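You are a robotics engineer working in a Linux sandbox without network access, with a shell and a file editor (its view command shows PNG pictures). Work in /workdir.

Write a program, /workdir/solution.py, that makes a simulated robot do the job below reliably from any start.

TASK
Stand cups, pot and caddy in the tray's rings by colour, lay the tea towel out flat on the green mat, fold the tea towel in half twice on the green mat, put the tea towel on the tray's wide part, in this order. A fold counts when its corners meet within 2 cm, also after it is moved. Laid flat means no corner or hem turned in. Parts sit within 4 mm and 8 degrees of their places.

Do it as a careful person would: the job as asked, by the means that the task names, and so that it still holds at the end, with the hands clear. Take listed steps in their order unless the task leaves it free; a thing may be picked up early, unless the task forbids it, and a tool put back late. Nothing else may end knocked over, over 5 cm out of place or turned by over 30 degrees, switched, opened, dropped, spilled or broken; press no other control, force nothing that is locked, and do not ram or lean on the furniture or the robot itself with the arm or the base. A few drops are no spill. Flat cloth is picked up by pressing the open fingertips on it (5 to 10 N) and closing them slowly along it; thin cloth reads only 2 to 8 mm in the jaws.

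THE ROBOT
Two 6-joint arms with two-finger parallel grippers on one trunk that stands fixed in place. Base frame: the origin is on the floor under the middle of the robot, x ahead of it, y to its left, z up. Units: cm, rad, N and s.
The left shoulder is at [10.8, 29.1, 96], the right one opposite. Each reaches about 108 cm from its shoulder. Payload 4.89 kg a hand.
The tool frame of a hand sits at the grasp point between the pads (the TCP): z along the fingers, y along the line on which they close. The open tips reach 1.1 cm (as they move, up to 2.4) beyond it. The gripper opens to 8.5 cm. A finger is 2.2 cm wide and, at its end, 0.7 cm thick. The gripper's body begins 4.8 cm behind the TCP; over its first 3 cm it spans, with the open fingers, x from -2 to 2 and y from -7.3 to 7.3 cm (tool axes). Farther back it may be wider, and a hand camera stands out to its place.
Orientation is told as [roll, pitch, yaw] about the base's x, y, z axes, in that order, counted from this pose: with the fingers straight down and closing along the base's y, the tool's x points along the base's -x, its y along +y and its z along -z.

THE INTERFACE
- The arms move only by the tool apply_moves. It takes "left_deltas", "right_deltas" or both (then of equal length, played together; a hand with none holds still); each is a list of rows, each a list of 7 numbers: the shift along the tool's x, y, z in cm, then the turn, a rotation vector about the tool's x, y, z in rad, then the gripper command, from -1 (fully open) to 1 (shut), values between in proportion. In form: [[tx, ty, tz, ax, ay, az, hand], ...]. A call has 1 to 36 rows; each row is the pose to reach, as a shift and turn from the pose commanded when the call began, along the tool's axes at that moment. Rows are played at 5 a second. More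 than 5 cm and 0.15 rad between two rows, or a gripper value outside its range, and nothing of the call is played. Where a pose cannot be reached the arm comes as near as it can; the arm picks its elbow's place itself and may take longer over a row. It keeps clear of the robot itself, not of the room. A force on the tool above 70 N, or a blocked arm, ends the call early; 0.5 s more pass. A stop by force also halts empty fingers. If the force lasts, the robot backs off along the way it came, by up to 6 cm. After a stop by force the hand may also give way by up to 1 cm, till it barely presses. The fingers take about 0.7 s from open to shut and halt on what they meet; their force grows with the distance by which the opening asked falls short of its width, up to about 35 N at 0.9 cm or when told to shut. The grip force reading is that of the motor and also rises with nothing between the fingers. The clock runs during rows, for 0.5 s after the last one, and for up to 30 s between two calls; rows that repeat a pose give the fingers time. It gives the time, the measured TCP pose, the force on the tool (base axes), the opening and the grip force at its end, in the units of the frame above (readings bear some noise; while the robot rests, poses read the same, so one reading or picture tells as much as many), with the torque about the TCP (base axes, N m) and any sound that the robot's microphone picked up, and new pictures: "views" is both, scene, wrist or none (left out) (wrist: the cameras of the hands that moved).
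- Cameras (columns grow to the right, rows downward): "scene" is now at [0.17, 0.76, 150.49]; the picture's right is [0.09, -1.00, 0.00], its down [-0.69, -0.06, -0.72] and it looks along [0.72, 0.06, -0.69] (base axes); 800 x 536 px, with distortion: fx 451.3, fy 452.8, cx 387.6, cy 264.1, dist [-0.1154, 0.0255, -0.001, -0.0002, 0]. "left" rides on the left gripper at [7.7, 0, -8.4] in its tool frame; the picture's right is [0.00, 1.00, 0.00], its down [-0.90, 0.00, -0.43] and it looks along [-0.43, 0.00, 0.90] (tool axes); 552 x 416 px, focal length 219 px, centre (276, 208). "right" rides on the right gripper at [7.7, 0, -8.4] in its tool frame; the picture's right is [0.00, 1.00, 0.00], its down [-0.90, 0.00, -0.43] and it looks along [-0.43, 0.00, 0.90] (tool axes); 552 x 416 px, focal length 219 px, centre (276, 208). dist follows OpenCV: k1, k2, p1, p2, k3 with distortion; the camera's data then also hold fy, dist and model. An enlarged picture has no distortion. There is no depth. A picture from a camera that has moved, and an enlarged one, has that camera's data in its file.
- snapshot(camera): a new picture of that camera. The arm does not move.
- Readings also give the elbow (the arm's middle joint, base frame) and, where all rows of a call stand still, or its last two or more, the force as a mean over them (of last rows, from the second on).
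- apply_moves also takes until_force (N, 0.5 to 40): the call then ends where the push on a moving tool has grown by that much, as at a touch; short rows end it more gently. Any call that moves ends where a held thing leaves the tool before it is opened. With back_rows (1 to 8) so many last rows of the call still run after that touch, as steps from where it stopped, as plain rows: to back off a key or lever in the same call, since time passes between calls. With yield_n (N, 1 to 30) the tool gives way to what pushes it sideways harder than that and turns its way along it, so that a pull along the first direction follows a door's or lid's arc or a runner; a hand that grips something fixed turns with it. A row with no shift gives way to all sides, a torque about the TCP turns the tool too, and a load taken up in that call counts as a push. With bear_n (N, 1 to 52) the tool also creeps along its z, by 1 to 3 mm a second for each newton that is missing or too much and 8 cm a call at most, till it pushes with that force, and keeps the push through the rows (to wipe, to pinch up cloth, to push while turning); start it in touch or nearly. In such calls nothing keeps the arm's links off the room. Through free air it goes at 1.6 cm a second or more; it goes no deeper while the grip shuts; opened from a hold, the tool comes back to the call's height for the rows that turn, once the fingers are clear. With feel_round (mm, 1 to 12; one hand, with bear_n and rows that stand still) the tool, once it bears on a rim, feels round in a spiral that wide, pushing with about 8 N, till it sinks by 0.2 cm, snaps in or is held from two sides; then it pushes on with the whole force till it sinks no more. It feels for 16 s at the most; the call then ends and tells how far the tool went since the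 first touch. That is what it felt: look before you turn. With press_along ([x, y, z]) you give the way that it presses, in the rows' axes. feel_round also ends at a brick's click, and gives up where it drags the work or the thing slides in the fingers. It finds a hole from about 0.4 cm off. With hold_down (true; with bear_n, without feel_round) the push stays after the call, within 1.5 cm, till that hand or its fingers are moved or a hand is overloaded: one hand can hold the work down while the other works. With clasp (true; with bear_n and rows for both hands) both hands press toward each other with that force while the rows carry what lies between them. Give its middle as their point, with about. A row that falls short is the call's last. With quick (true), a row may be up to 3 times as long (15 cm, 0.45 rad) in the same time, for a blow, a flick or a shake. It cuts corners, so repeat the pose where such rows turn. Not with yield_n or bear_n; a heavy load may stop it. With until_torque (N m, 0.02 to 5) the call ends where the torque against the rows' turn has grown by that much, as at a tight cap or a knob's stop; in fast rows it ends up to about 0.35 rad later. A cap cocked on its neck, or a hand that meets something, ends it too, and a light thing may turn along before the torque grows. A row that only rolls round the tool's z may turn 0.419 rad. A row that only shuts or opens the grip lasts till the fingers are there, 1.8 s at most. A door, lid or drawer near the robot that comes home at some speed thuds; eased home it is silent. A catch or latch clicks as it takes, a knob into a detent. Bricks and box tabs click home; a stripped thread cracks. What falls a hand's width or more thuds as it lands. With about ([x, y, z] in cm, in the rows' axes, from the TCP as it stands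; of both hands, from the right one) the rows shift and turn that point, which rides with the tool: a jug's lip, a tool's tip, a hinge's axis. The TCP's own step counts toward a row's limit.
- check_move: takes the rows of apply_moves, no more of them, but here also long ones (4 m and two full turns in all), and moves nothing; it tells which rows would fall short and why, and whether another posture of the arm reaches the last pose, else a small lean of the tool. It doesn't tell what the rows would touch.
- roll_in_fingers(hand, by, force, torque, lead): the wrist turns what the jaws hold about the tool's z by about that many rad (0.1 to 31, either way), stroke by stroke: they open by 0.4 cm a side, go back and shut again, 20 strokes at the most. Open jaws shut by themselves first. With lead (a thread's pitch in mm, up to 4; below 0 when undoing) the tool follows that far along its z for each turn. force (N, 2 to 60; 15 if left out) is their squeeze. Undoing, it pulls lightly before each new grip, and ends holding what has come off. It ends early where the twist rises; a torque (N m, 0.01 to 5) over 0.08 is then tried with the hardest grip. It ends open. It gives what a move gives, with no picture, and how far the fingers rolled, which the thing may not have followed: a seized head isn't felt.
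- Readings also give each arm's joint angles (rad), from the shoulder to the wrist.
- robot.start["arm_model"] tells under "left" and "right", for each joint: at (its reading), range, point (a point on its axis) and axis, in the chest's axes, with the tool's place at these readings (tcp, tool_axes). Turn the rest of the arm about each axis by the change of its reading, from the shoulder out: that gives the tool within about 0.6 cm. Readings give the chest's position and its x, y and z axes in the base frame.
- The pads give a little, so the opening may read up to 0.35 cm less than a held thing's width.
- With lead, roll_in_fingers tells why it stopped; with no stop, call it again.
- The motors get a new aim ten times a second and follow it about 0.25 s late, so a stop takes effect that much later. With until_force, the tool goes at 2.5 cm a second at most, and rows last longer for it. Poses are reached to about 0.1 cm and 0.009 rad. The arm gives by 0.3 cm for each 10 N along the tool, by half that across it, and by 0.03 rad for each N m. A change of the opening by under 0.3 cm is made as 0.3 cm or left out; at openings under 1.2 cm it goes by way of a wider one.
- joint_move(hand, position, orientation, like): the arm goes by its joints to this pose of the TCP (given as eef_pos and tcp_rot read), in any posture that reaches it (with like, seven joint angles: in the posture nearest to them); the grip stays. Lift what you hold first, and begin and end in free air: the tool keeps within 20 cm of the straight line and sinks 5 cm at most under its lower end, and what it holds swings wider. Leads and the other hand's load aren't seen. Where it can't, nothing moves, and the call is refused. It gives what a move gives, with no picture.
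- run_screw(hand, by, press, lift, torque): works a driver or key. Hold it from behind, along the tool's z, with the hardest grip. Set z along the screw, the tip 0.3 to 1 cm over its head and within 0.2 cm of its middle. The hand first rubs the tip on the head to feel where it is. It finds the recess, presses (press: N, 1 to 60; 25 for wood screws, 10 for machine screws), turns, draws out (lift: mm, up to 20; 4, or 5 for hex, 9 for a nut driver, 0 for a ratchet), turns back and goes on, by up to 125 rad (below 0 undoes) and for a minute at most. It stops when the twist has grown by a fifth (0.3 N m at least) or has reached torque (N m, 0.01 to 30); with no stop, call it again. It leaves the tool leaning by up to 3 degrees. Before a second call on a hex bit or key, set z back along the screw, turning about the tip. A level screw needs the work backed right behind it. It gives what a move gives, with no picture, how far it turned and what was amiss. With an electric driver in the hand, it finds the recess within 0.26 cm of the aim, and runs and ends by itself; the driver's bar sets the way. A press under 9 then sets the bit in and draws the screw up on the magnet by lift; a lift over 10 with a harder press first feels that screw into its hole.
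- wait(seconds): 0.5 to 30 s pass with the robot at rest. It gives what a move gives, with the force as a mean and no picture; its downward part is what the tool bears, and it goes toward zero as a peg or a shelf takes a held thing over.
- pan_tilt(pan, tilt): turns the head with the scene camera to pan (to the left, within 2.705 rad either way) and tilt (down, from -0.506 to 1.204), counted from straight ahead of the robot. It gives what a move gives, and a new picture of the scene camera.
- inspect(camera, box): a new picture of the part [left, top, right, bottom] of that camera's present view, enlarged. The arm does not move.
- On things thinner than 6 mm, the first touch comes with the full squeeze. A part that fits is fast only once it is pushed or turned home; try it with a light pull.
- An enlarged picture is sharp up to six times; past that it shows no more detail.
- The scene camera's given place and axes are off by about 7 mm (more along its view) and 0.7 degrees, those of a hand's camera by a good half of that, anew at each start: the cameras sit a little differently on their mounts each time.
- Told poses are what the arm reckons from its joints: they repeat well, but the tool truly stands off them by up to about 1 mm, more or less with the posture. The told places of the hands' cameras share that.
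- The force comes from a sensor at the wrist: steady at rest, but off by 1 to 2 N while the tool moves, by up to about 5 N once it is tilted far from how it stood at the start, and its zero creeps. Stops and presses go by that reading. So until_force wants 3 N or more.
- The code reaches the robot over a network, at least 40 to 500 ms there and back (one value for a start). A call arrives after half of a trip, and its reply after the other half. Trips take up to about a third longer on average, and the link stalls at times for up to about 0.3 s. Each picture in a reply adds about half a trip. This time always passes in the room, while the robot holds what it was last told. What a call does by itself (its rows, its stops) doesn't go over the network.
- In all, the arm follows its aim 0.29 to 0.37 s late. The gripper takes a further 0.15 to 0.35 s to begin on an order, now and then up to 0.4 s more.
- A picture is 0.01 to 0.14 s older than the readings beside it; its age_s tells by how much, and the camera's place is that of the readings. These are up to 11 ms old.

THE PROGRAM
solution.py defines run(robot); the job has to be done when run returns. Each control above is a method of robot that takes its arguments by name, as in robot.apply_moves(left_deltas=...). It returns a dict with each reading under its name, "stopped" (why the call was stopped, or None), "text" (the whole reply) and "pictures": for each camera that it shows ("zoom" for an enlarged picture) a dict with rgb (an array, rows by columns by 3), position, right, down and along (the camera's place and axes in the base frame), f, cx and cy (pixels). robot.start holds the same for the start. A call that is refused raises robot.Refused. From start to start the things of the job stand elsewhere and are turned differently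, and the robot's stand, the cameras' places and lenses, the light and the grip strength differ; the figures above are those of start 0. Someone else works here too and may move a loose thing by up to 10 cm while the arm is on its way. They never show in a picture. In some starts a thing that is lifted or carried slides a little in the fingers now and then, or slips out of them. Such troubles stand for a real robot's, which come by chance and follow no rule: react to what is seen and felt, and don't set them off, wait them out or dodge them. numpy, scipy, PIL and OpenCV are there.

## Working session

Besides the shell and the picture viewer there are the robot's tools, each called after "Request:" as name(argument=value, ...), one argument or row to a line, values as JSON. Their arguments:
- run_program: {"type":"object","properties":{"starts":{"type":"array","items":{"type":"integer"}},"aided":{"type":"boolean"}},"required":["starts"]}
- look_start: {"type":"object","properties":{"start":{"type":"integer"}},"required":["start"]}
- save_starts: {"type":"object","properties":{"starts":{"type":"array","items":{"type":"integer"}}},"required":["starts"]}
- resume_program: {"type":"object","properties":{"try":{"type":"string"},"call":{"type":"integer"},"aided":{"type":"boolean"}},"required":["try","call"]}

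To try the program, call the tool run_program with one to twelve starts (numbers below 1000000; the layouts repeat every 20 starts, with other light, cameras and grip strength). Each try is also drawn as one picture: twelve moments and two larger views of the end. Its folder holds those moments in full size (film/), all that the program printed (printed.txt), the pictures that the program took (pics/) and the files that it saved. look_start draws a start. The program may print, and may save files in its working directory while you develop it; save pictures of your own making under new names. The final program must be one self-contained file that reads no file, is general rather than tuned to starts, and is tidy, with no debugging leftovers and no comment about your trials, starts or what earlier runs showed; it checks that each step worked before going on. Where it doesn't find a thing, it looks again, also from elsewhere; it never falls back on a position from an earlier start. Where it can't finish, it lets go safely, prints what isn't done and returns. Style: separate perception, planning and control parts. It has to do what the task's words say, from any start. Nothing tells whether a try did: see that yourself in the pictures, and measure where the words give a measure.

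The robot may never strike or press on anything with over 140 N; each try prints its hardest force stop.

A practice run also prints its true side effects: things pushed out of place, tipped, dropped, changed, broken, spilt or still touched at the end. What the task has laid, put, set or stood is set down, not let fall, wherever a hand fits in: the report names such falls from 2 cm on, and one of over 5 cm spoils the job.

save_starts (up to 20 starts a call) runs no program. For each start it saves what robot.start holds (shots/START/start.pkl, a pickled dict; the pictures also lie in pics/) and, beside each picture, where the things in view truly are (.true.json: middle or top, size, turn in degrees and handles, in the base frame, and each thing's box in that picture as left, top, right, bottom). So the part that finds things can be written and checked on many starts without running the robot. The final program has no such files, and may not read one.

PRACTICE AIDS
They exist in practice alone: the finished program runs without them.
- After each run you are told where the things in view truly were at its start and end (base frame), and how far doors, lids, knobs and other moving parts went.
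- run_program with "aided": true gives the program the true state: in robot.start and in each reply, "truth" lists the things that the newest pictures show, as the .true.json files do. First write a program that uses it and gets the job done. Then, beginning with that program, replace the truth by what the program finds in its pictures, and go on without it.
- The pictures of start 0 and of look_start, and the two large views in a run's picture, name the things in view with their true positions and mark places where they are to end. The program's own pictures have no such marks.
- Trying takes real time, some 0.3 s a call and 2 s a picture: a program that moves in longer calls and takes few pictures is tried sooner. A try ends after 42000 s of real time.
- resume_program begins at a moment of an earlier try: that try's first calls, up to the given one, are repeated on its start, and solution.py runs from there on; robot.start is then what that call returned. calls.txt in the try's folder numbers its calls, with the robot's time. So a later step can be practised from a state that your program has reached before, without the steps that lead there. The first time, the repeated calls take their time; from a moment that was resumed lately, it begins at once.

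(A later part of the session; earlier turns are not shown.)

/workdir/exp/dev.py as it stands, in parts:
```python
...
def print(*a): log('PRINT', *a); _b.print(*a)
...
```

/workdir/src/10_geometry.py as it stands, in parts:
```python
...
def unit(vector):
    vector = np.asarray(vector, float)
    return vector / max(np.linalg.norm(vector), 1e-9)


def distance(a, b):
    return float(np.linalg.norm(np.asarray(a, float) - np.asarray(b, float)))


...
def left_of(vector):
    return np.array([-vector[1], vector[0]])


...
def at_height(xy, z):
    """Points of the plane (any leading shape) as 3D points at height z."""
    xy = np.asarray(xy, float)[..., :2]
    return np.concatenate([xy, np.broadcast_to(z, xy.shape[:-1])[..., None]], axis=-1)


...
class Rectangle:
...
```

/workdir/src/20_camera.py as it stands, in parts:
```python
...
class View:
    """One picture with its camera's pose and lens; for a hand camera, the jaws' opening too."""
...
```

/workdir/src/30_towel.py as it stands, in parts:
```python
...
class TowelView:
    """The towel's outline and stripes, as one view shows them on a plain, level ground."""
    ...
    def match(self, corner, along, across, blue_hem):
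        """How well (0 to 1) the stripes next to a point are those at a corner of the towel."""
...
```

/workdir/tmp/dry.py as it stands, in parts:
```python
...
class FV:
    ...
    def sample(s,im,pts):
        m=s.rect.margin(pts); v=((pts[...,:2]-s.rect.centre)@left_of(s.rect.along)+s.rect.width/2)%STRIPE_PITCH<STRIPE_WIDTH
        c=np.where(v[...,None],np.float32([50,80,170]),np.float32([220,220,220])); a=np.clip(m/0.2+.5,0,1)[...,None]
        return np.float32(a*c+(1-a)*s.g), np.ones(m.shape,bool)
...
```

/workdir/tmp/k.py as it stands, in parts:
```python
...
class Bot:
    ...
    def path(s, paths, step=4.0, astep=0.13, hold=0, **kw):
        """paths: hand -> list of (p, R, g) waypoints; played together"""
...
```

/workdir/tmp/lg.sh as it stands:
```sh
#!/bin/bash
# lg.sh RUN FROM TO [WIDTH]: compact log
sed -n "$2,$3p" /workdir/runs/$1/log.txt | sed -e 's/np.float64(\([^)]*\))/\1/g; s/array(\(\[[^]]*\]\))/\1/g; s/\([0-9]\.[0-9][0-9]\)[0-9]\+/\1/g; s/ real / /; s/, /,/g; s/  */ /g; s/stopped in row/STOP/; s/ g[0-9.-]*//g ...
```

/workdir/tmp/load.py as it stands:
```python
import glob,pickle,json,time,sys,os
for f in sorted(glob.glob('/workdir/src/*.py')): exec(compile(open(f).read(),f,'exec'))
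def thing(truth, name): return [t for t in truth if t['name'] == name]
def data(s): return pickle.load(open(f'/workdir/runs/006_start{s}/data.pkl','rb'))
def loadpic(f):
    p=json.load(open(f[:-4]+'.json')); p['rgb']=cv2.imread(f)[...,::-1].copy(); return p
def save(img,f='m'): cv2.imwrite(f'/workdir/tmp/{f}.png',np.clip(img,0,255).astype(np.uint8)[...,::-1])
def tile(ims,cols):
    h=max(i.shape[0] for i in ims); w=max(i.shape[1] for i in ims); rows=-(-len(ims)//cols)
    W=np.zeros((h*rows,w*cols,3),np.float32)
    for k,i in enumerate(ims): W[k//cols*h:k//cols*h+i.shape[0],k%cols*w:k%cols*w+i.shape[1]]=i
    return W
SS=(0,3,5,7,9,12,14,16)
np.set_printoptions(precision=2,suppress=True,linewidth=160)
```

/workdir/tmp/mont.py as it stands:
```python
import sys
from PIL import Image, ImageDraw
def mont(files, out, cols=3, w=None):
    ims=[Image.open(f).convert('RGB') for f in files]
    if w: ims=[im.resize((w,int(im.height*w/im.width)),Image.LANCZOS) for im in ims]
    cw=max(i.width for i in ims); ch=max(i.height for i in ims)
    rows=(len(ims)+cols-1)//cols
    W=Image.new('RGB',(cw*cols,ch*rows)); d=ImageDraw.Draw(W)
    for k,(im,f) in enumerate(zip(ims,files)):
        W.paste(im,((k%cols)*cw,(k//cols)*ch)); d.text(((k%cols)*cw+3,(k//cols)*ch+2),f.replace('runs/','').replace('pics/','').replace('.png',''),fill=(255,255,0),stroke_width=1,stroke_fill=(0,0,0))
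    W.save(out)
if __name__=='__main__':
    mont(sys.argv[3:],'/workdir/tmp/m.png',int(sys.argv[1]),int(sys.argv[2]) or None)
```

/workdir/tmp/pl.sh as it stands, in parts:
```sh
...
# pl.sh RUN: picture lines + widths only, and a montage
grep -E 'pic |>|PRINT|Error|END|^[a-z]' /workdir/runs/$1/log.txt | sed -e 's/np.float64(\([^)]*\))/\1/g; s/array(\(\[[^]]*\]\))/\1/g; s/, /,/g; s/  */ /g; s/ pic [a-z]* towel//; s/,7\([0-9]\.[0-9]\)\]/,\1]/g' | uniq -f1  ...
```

```bash
cd /workdir; for s in 23 25 28 30 32 37; do n=$(grep -n 'STAGE fold_first' runs/022_start$s/log.txt | cut -d: -f1); sed -n "$((n-3)),$((n-1))p" runs/022_start$s/log.txt | sed -e 's/np.float64(\([^)]*\))/\1/g' | cut -c1-220; done; python3 - <<'E'
import json,glob
f=sorted(glob.glob('/workdir/shots/*/pics/*scene.true.json'))[:1] or sorted(glob.glob('/workdir/**/*.true.json',recursive=True))[:1]
print(f); 
for t in json.load(open(f[0])):
    if 'towel' in str(t) or 'mat' in str(t): print(t)
E
ls runs/022_start32; python3 tmp/mont.py 5 0 runs/022_start23/top0{6,7,8}.png runs/022_start25/top0{5,6}.png runs/022_start32/top0{7,8,9}.png runs/022_start37/top0{4,5}.png
```

```text
145 pic right towel [[57.8, -37.2, 72.1], [87.0, -37.5, 72.1], [86.9, 5.7, 72.1], [57.4, 5.9, 72.1]] 0.98 72.7
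   > look_at_mat top6 area 1281 [ 72.37 -15.63] 43.3 x 29.4 dir 90 misfit 0.5 SPREAD [29.2 29.5 43.1 43.2 51.8 52.5]
   > flat_outline Rectangle(centre=array([ 72.37, -15.63]), along=array([-0.,  1.]), length=43.26394369613242, width=29.357999109191223)
132 pic right towel [[61.7, -43.0, 72.1], [90.9, -41.8, 72.1], [90.7, 0.9, 72.1], [61.5, -0.5, 72.1]] 0.97 73.1
   > look_at_mat top5 area 1269 [ 76.11 -20.95] 43.1 x 29.2 dir 90 misfit 1.0 SPREAD [29.2 29.2 42.5 42.7 52.6 50.7]
   > flat_outline Rectangle(centre=array([ 76.11, -20.95]), along=array([-0.,  1.]), length=43.100351310350604, width=29.153340571054617)
160 pic right towel [[62.7, -36.8, 72.1], [92.2, -35.9, 72.1], [91.9, 7.0, 72.2], [62.5, 6.4, 72.2]] 0.99 72.6
   > look_at_mat top7 area 1291 [ 77.34 -14.81] 43.6 x 29.4 dir 90 misfit 0.6 SPREAD [29.5 29.4 43.2 42.9 52.6 51.7]
   > flat_outline Rectangle(centre=array([ 77.34, -14.81]), along=array([-0.01,  1.  ]), length=43.63361725361516, width=29.354318265176335)
120 pic right towel [[62.3, -33.2, 72.3], [90.5, -33.0, 72.1], [90.8, 10.3, 72.1], [61.2, 9.7, 72.2]] 0.98 73.0
   > look_at_mat top4 area 1274 [ 76.32 -11.56] 43.2 x 29.3 dir 90 misfit 0.6 SPREAD [28.2 29.6 42.9 43.3 52.  51.8]
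   > flat_outline Rectangle(centre=array([ 76.32, -11.56]), along=array([-0.01,  1.  ]), length=43.18135503759266, width=29.285572496623693)
152 pic right towel [[94.2, -36.8, 72.2], [66.1, -35.1, 72.6], [67.5, 8.1, 73.0], [96.7, 6.1, 72.1]] 0.98 73.1
   > look_at_mat top7 area 1275 [ 80.97 -14.12] 43.3 x 29.2 dir 88 misfit 0.8 SPREAD [28.2 29.3 43.  43.2 52.2 51.3]
   > flat_outline Rectangle(centre=array([ 80.97, -14.12]), along=array([0.03, 1.  ]), length=43.34096364997747, width=29.173838501483676)
120 pic right towel [[62.5, -47.1, 72.1], [91.7, -44.9, 72.1], [90.3, -2.2, 72.1], [60.9, -4.1, 72.2]] 0.99 72.7
   > look_at_mat top4 area 1287 [ 76.33 -24.46] 43.3 x 29.4 dir 92 misfit 0.8 SPREAD [29.3 29.5 43.  42.7 52.8 51.1]
   > flat_outline Rectangle(centre=array([ 76.33, -24.46]), along=array([-0.04,  1.  ]), length=43.31108637167907, width=29.445823439179666)
['/workdir/shots/0/pics/000_scene.true.json']
calls.txt
film
film.png
log.txt
pics
printed.txt
solution.py
state.pkl
top01.png
top02.png
top03.png
top04.png
top05.png
top06.png
top07.png
top08.png
top09.png
top10.png
```

View /workdir/tmp/m.png

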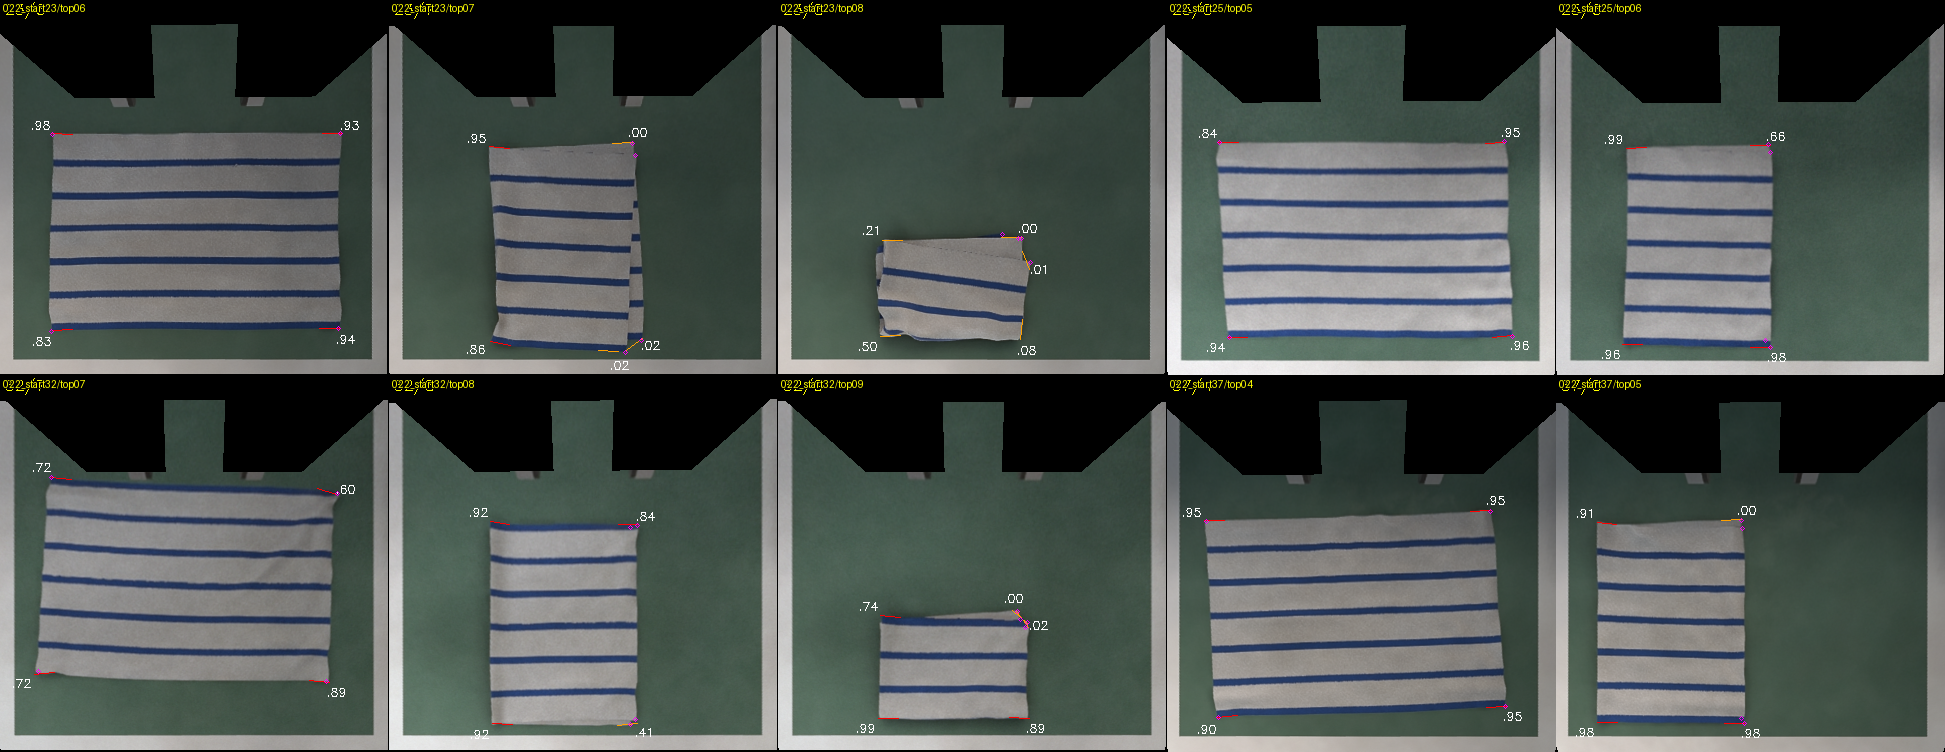

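```bash
cd /workdir; for s in 23 32 28 37; do echo == $s; grep VARIANT runs/022_start$s/log.txt; n=$(grep -n 'STAGE tow' runs/022_start$s/log.txt | cut -d: -f1); tmp/lg.sh 022_start$s $((n-1)) '$' 200 | sed '/STAGE seat/,$d' | grep 'SNAP\|look_at\|n2[0-9] ' | sed 's/ t [0-9.]* / /; s/\[-\?0\. -\?0\. /[/g; s/F\[[^]]*\]//g' ; done; ls runs/022_start32/pics | grep zoom.png | tail -14 | tr '\n' ' '
```

```text
== 23
VARIANT 2 f1 opening 3.5 tow 2
 > look_at_mat top8 area 332 [ 63.78 -12.32] 21.9 x 15.0 dir 90 misfit 1.0 SPREAD [5.9 0.4 2.6 3.8 3. 4. ]
175 2957 n21 l [63.87,-11.05,74.77] [ 0. -0.01 0.01]  w0.92 
SNAP take_cloth [[72.0,-20.4,72.2],[67.8,-24.3,72.1],[71.3,-23.2,72.4],[71.3,-22.9,72.2]] SPREAD [5.7 0.3 2.6 3.7 2.9 3.8] [0.92,2.84]
SNAP carry_cloth [[71.9,30.1,72.2],[66.3,31.4,72.1],[69.1,29.1,72.5],[69.5,29.2,72.2]] SPREAD [5.7 0.4 2.6 3.6 3. 3.9] [0.84,2.84]
SNAP carry_cloth [[75.4,32.9,73.6],[73.5,36.2,72.1],[74.1,32.9,72.8],[74.2,33.0,72.7]] SPREAD [3.8 0.1 1.2 3.4 1.3 3.3] [0.77,2.84]
SNAP carry_cloth [[84.7,33.6,72.8],[82.4,37.4,72.9],[82.8,33.9,73.0],[83.0,34.0,72.9]] SPREAD [4.4 0.2 1.7 3.5 1.9 3.5] [0.73,2.84]
184 3275 n21 l [95.8,39.95,74.35] [ 0. 0. -1.61]  w8.03 
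 > look_at_wide_part top9 area 290 [91.13 41.06] 18.0 x 16.2 dir 177 misfit 2.0 SPREAD [5.4 0.2 1.7 4.2 1.9 4.2]
== 32
VARIANT 9 f1 opening 4.3 tow 0
 > look_at_mat top9 area 347 [ 68.22 -12.42] 22.1 x 15.5 dir 91 misfit 1.0 SPREAD [0.9 1.4 1.2 2.7 2.3 1.4]
182 2991 n21 l [68.29,-7.14,74.72] [0.01]  w1.13 
SNAP take_cloth [[74.7,-20.4,73.0],[74.0,-20.7,72.1],[76.5,-19.5,72.2],[75.2,-19.9,72.4]] SPREAD [0.8 1.4 0.7 2.8 2. 1.4] [1.13,2.81]
184 3096 n24 l [90.51,18.94,80.33] [ 0. -0. -0.15]  w0.52 
SNAP carry_cloth [[95.5,7.6,72.8],[94.3,6.7,72.1],[96.9,7.7,72.1],[95.7,7.6,72.4]] SPREAD [1.5 1.2 0.2 2.8 1.4 1.7] [0.52,2.81]
SNAP carry_cloth [[97.7,18.8,73.3],[96.3,17.2,72.1],[98.7,18.9,72.9],[97.6,18.6,73.0]] SPREAD [2.1 1.1 0.2 2.9 1. 1.9] [0.52,2.81]
SNAP carry_cloth [[96.8,29.6,73.4],[95.5,27.5,72.7],[97.7,29.8,72.9],[96.6,29.5,73.1]] SPREAD [2.5 1.1 0.2 3.2 0.9 2.3] [0.52,2.81]
191 3336 n21 l [87.6,40.04,74.25] [-0.01 0. 0.16]  w8.12 
 > look_at_wide_part top10 area 303 [89.12 33.64] 20.5 x 15.4 dir 102 misfit 4.3 SPREAD [2.4 1.2 0.2 3.3 1. 2.2]
== 28
VARIANT 6 f1 opening 3.5 tow 0
 > look_at_mat top9 area 364 [ 70.59 -12.11] 21.7 x 17.5 dir 92 misfit 3.5 SPREAD [ 1. 10.2 10.4 12.8 12.1 10.3]
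190 2780 n21 l [70.48,-6.93,75.07] [ 0. -0.01 0.04]  w1.03 
SNAP take_cloth [[76.4,-20.5,72.1],[75.3,-18.8,72.3],[82.1,-11.8,72.3],[72.4,-11.2,72.1]] SPREAD [ 2. 9.7 10.1 9.8 10.4 8.1] [1.03,2.83]
192 2873 n29 l [98.25,20.28,79.98] [ 0. -0.15 -0.27]  w0.89 
SNAP carry_cloth [[102.2,7.2,72.1],[101.6,8.7,72.3],[108.7,15.7,73.3],[100.3,17.9,72.1]] SPREAD [ 1.6 8.7 10.9 10. 10.7 9.3] [0.89,2.83]
SNAP carry_cloth [[105.7,18.5,72.5],[104.4,19.8,73.1],[109.9,26.8,74.4],[100.9,27.9,72.7]] SPREAD [ 1.8 9.1 10.6 8.9 9.3 8.8] [0.84,2.83]
SNAP carry_cloth [[105.3,28.0,72.7],[104.0,29.9,72.9],[110.0,36.7,74.7],[100.6,36.9,72.7]] SPREAD [ 2.3 9.4 10.1 9.1 9.9 7.8] [0.89,2.83]
199 3053 n21 l [98.79,41.64,74.45] [-0. -0.08 0.01]  w8.04 
 > look_at_wide_part top10 area 320 [98.86 34.46] 21.4 x 15.2 dir 77 misfit 2.3 SPREAD [ 1.3 9.8 10.4 11. 11.3 9.2]
== 37
VARIANT 11 f1 opening 4.3 tow 2
 > look_at_mat top6 area 424 [ 71.21 -12.51] 23.7 x 18.8 dir 91 misfit 4.3 SPREAD [ 1.6 13. 10.4 13. 13.3 8.9]
150 2139 n21 l [71.36,-10.31,75.0] [ 0.01 -0.01 0.03]  w0.66 
SNAP take_cloth [[76.6,-24.9,72.1],[75.6,-23.7,72.3],[84.3,-14.7,72.9],[71.3,-15.9,72.1]] SPREAD [ 1.6 13.1 10.4 12.5 12.8 8.9] [0.66,2.85]
152 2238 n25 l [80.7,21.87,80.02] [-0.01 0. -1.23]  w0.59 
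SNAP carry_cloth [[70.2,11.8,72.1],[70.9,13.3,72.3],[81.2,11.1,72.1],[76.2,20.0,72.1]] SPREAD [ 1.7 10.2 10.2 10.5 11. 8.5] [0.59,2.85]
SNAP carry_cloth [[77.6,16.1,72.4],[79.0,17.3,72.8],[84.6,11.2,74.0],[84.8,21.4,72.7]] SPREAD [ 1.8 10.2 8.9 8.3 8.5 7.1] [0.59,2.85]
SNAP carry_cloth [[86.6,16.1,72.8],[88.1,17.3,72.9],[92.9,10.9,74.2],[94.9,21.0,72.7]] SPREAD [ 1.9 10.3 9.6 8. 8.2 7.7] [0.59,2.85]
159 2471 n21 l [101.56,20.37,75.43] [ 0.27 -0.03 -1.67]  w8.03 
 > look_at_wide_part top7 area 383 [95.29 20.79] 22.1 x 18.3 dir 179 misfit 4.2 SPREAD [ 1.8 10.2 9.6 8.6 8.6 7.9]
190_zoom.png 192_zoom.png 195_zoom.png 200_zoom.png 205_zoom.png 207_zoom.png 209_zoom.png 214_zoom.png 220_zoom.png 222_zoom.png 224_zoom.png 226_zoom.png 232_zoom.png 234_zoom.png 
```

```bash
cd /workdir; python3 tmp/mont.py 3 640 runs/022_start32/pics/{205,207,209,214,220,232}_zoom.png; ls runs/022_start32/pics | tail -12 | tr '\n' ' '
```

```text
224_zoom.json 224_zoom.png 226_zoom.json 226_zoom.png 232_zoom.json 232_zoom.png 234_zoom.json 234_zoom.png 236_left.json 236_left.png 238_left.json 238_left.png 
```

View /workdir/tmp/m.png

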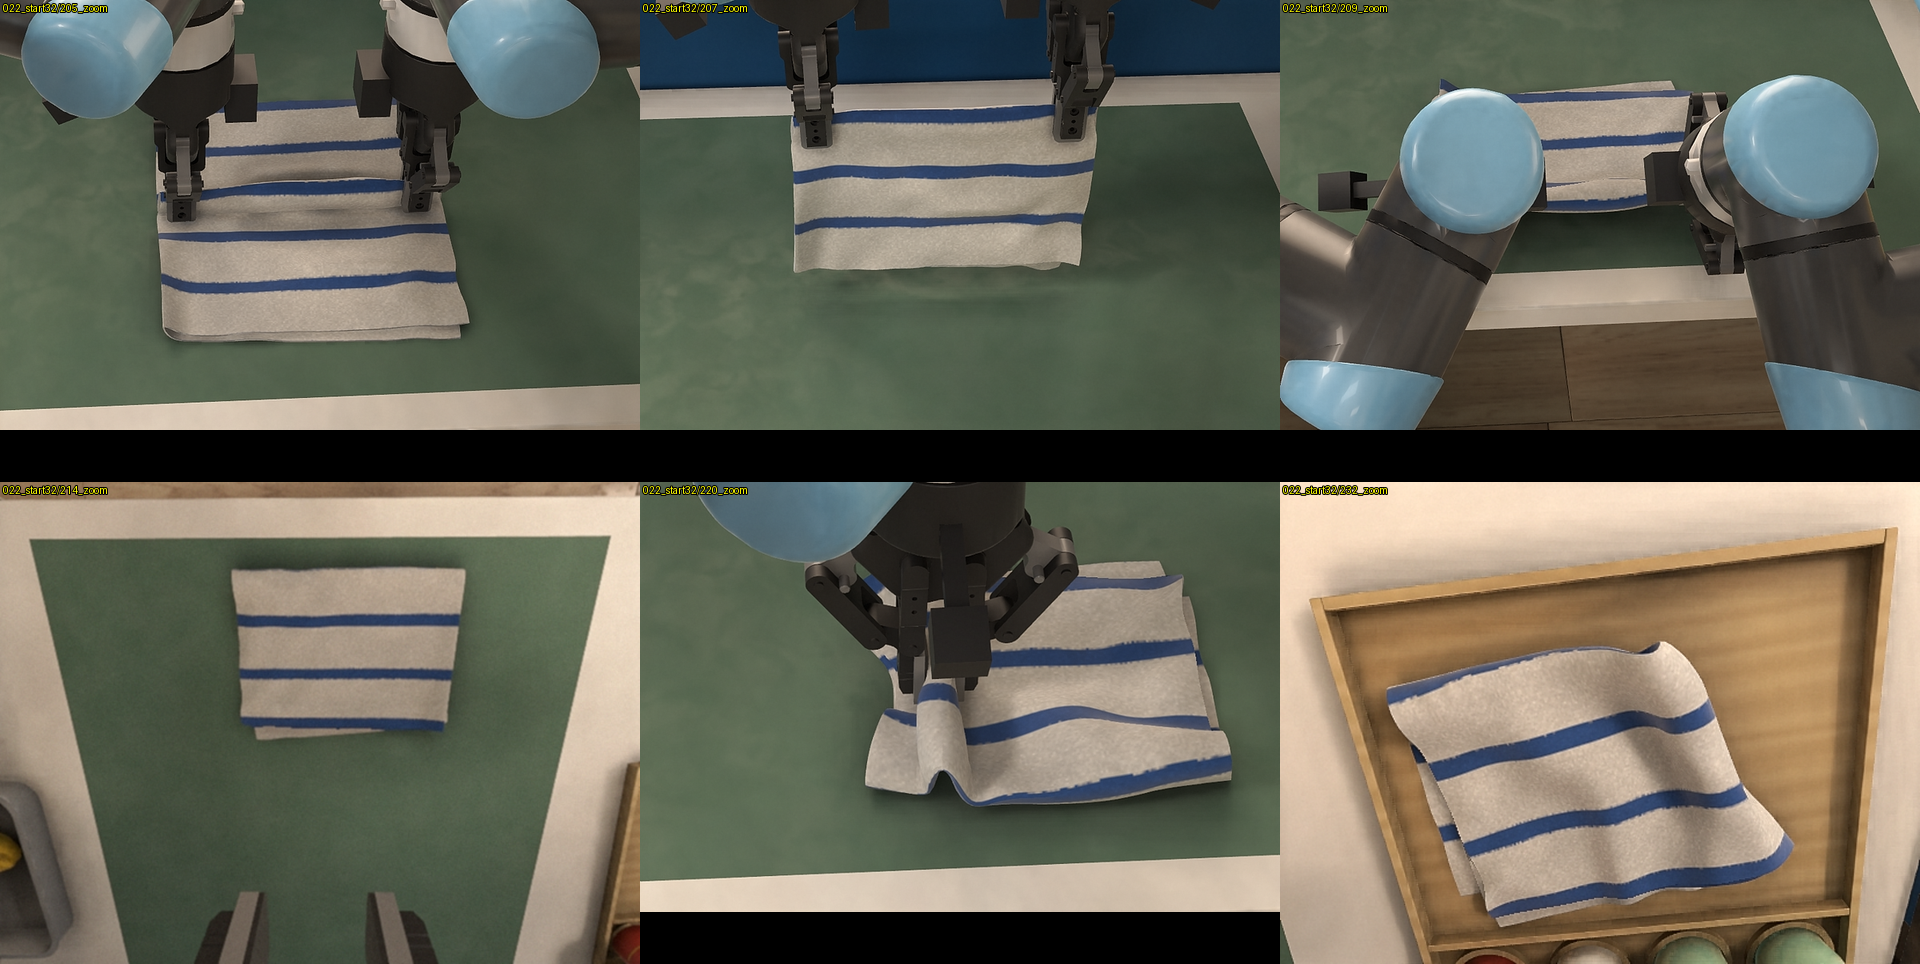

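```bash
cd /workdir
cat > tmp/views.py <<'E'
exec(open('/workdir/tmp/load.py').read())
import re
def looks(run):
    """(tag, TowelView, true corners) of each look_at_mat in a run"""
    d=f'/workdir/runs/{run}/'; st=pickle.load(open(d+'state.pkl','rb'))
    log=open(d+'log.txt').read().split('\n'); pics=sorted(f for f in glob.glob(d+'pics/*.png') if not os.path.basename(f).startswith('000') )
    k=0; out=[]
    for i,l in enumerate(log):
        m=re.match(r'\s*\d+ pic (\w+) towel (\[\[.*\]\])',l)
        if m:
            f=pics[k]; k+=1
            m2=re.search(r'> (look_at_mat|look_at_wide_part) (top\d+)',log[i+1])
            if m2: out.append((m2[2],m2[1],m[1],f,np.array(eval(m[2]))))
    return st,out
def view_of(st,cam,f): return View(loadpic(f),st['mounts'][cam],st['whites'][cam],2.8)
def towel_of(st,cam,f): return TowelView(view_of(st,cam,f),Rectangle(**st['mat']),st['z'],is_green)
E
cat > tmp/t14.py <<'E'
exec(open('/workdir/tmp/views.py').read())
for run,tags in (('022_start23','top6'),('022_start28','top7'),('022_start37','top4'),('022_start25','top5')):
    st,L=looks(run)
    for tag,kind,cam,f,c in L:
        if tag!=tags: continue
        v=view_of(st,cam,f); c=c[:,:2]
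        for sh in (0.15,0.85):
            a=c[0]+sh*(c[3]-c[0]); b=c[1]+sh*(c[2]-c[1]); way=unit(b-a); s=np.arange(-1.5,31,0.02)
            col,_=v.sample(v.rgb,at_height(a+s[:,None,None]*way+np.linspace(-1,1,9)[:,None]*left_of(way),st['z']+0.1))
            r=col[...,0].mean(axis=1); thr=(np.percentile(r,10)+np.percentile(r,80))/2
            e=s[np.flatnonzero(np.diff(r<thr))]
            print(run,f[-12:],round(distance(a,b),2),e)
E
python3 tmp/t14.py
```

```text
022_start23 178_zoom.png 29.25 [ 1.02  4.8   5.78  9.66 10.7  14.64 15.64 19.52 20.58 24.44 25.52 29.38]
022_start23 178_zoom.png 29.46 [ 1.16  5.02  6.    9.98 11.06 14.98 15.88 19.66 20.72 24.58 25.62 29.56]
022_start28 194_zoom.png 29.5 [ 1.04  4.9   5.92  9.8  10.9  14.8  15.8  19.76 20.82 24.68 25.78 29.48]
022_start28 194_zoom.png 29.42 [ 1.1   4.9   5.9   9.82 10.92 14.88 15.88 19.74 20.78 24.54 25.64 29.32]
022_start37 150_zoom.png 29.31 [ 0.96  4.68  5.68  9.6  10.66 14.58 15.54 19.54 20.58 24.48 25.54 29.36]
022_start37 150_zoom.png 29.43 [ 1.04  4.74  5.72  9.7  10.74 14.74 15.7  19.62 20.68 24.58 25.66 29.44]
022_start25 162_zoom.png 29.23 [ 0.78  4.64  5.6   9.5  10.52 14.46 15.4  19.32 20.34 24.24 25.38 28.82]
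022_start25 162_zoom.png 29.23 [ 1.02  5.    5.96  9.9  10.9  14.88 15.84 19.68 20.68 24.5  25.5  29.18]
```

```bash
cd /workdir; ls; wc -l src/*.py; cat build.sh
```

```text
build.sh
exp
old
pics
runs
shots
solution.py
src
start0
tmp
   16 src/00_head.py
  118 src/10_geometry.py
  140 src/20_camera.py
  116 src/22_mat.py
  120 src/24_outlines.py
  223 src/26_things.py
  160 src/30_towel.py
  105 src/40_reach.py
  102 src/42_grasps.py
  165 src/44_pinches.py
   83 src/46_tracks.py
  139 src/60_rig.py
   66 src/62_cloth.py
   89 src/70_table.py
  161 src/72_tea_set.py
  153 src/74_towel.py
  106 src/76_folds.py
   34 src/90_run.py
 2096 total
#!/bin/bash
# ./build.sh -> final solution.py ; ./build.sh dev [extra.py] -> with logging wrapper
cd /workdir
cat src/*.py > solution.py
if [ "$1" = dev ]; then
  sed '/^#EXTRA#/,$d' exp/dev.py >> solution.py
  shift; for f in "$@"; do cat "$f" >> solution.py; done
  sed '1,/^#EXTRA#/d' exp/dev.py >> solution.py
fi
python3 -m py_compile solution.py && wc -l solution.py; rm -rf __pycache__
```

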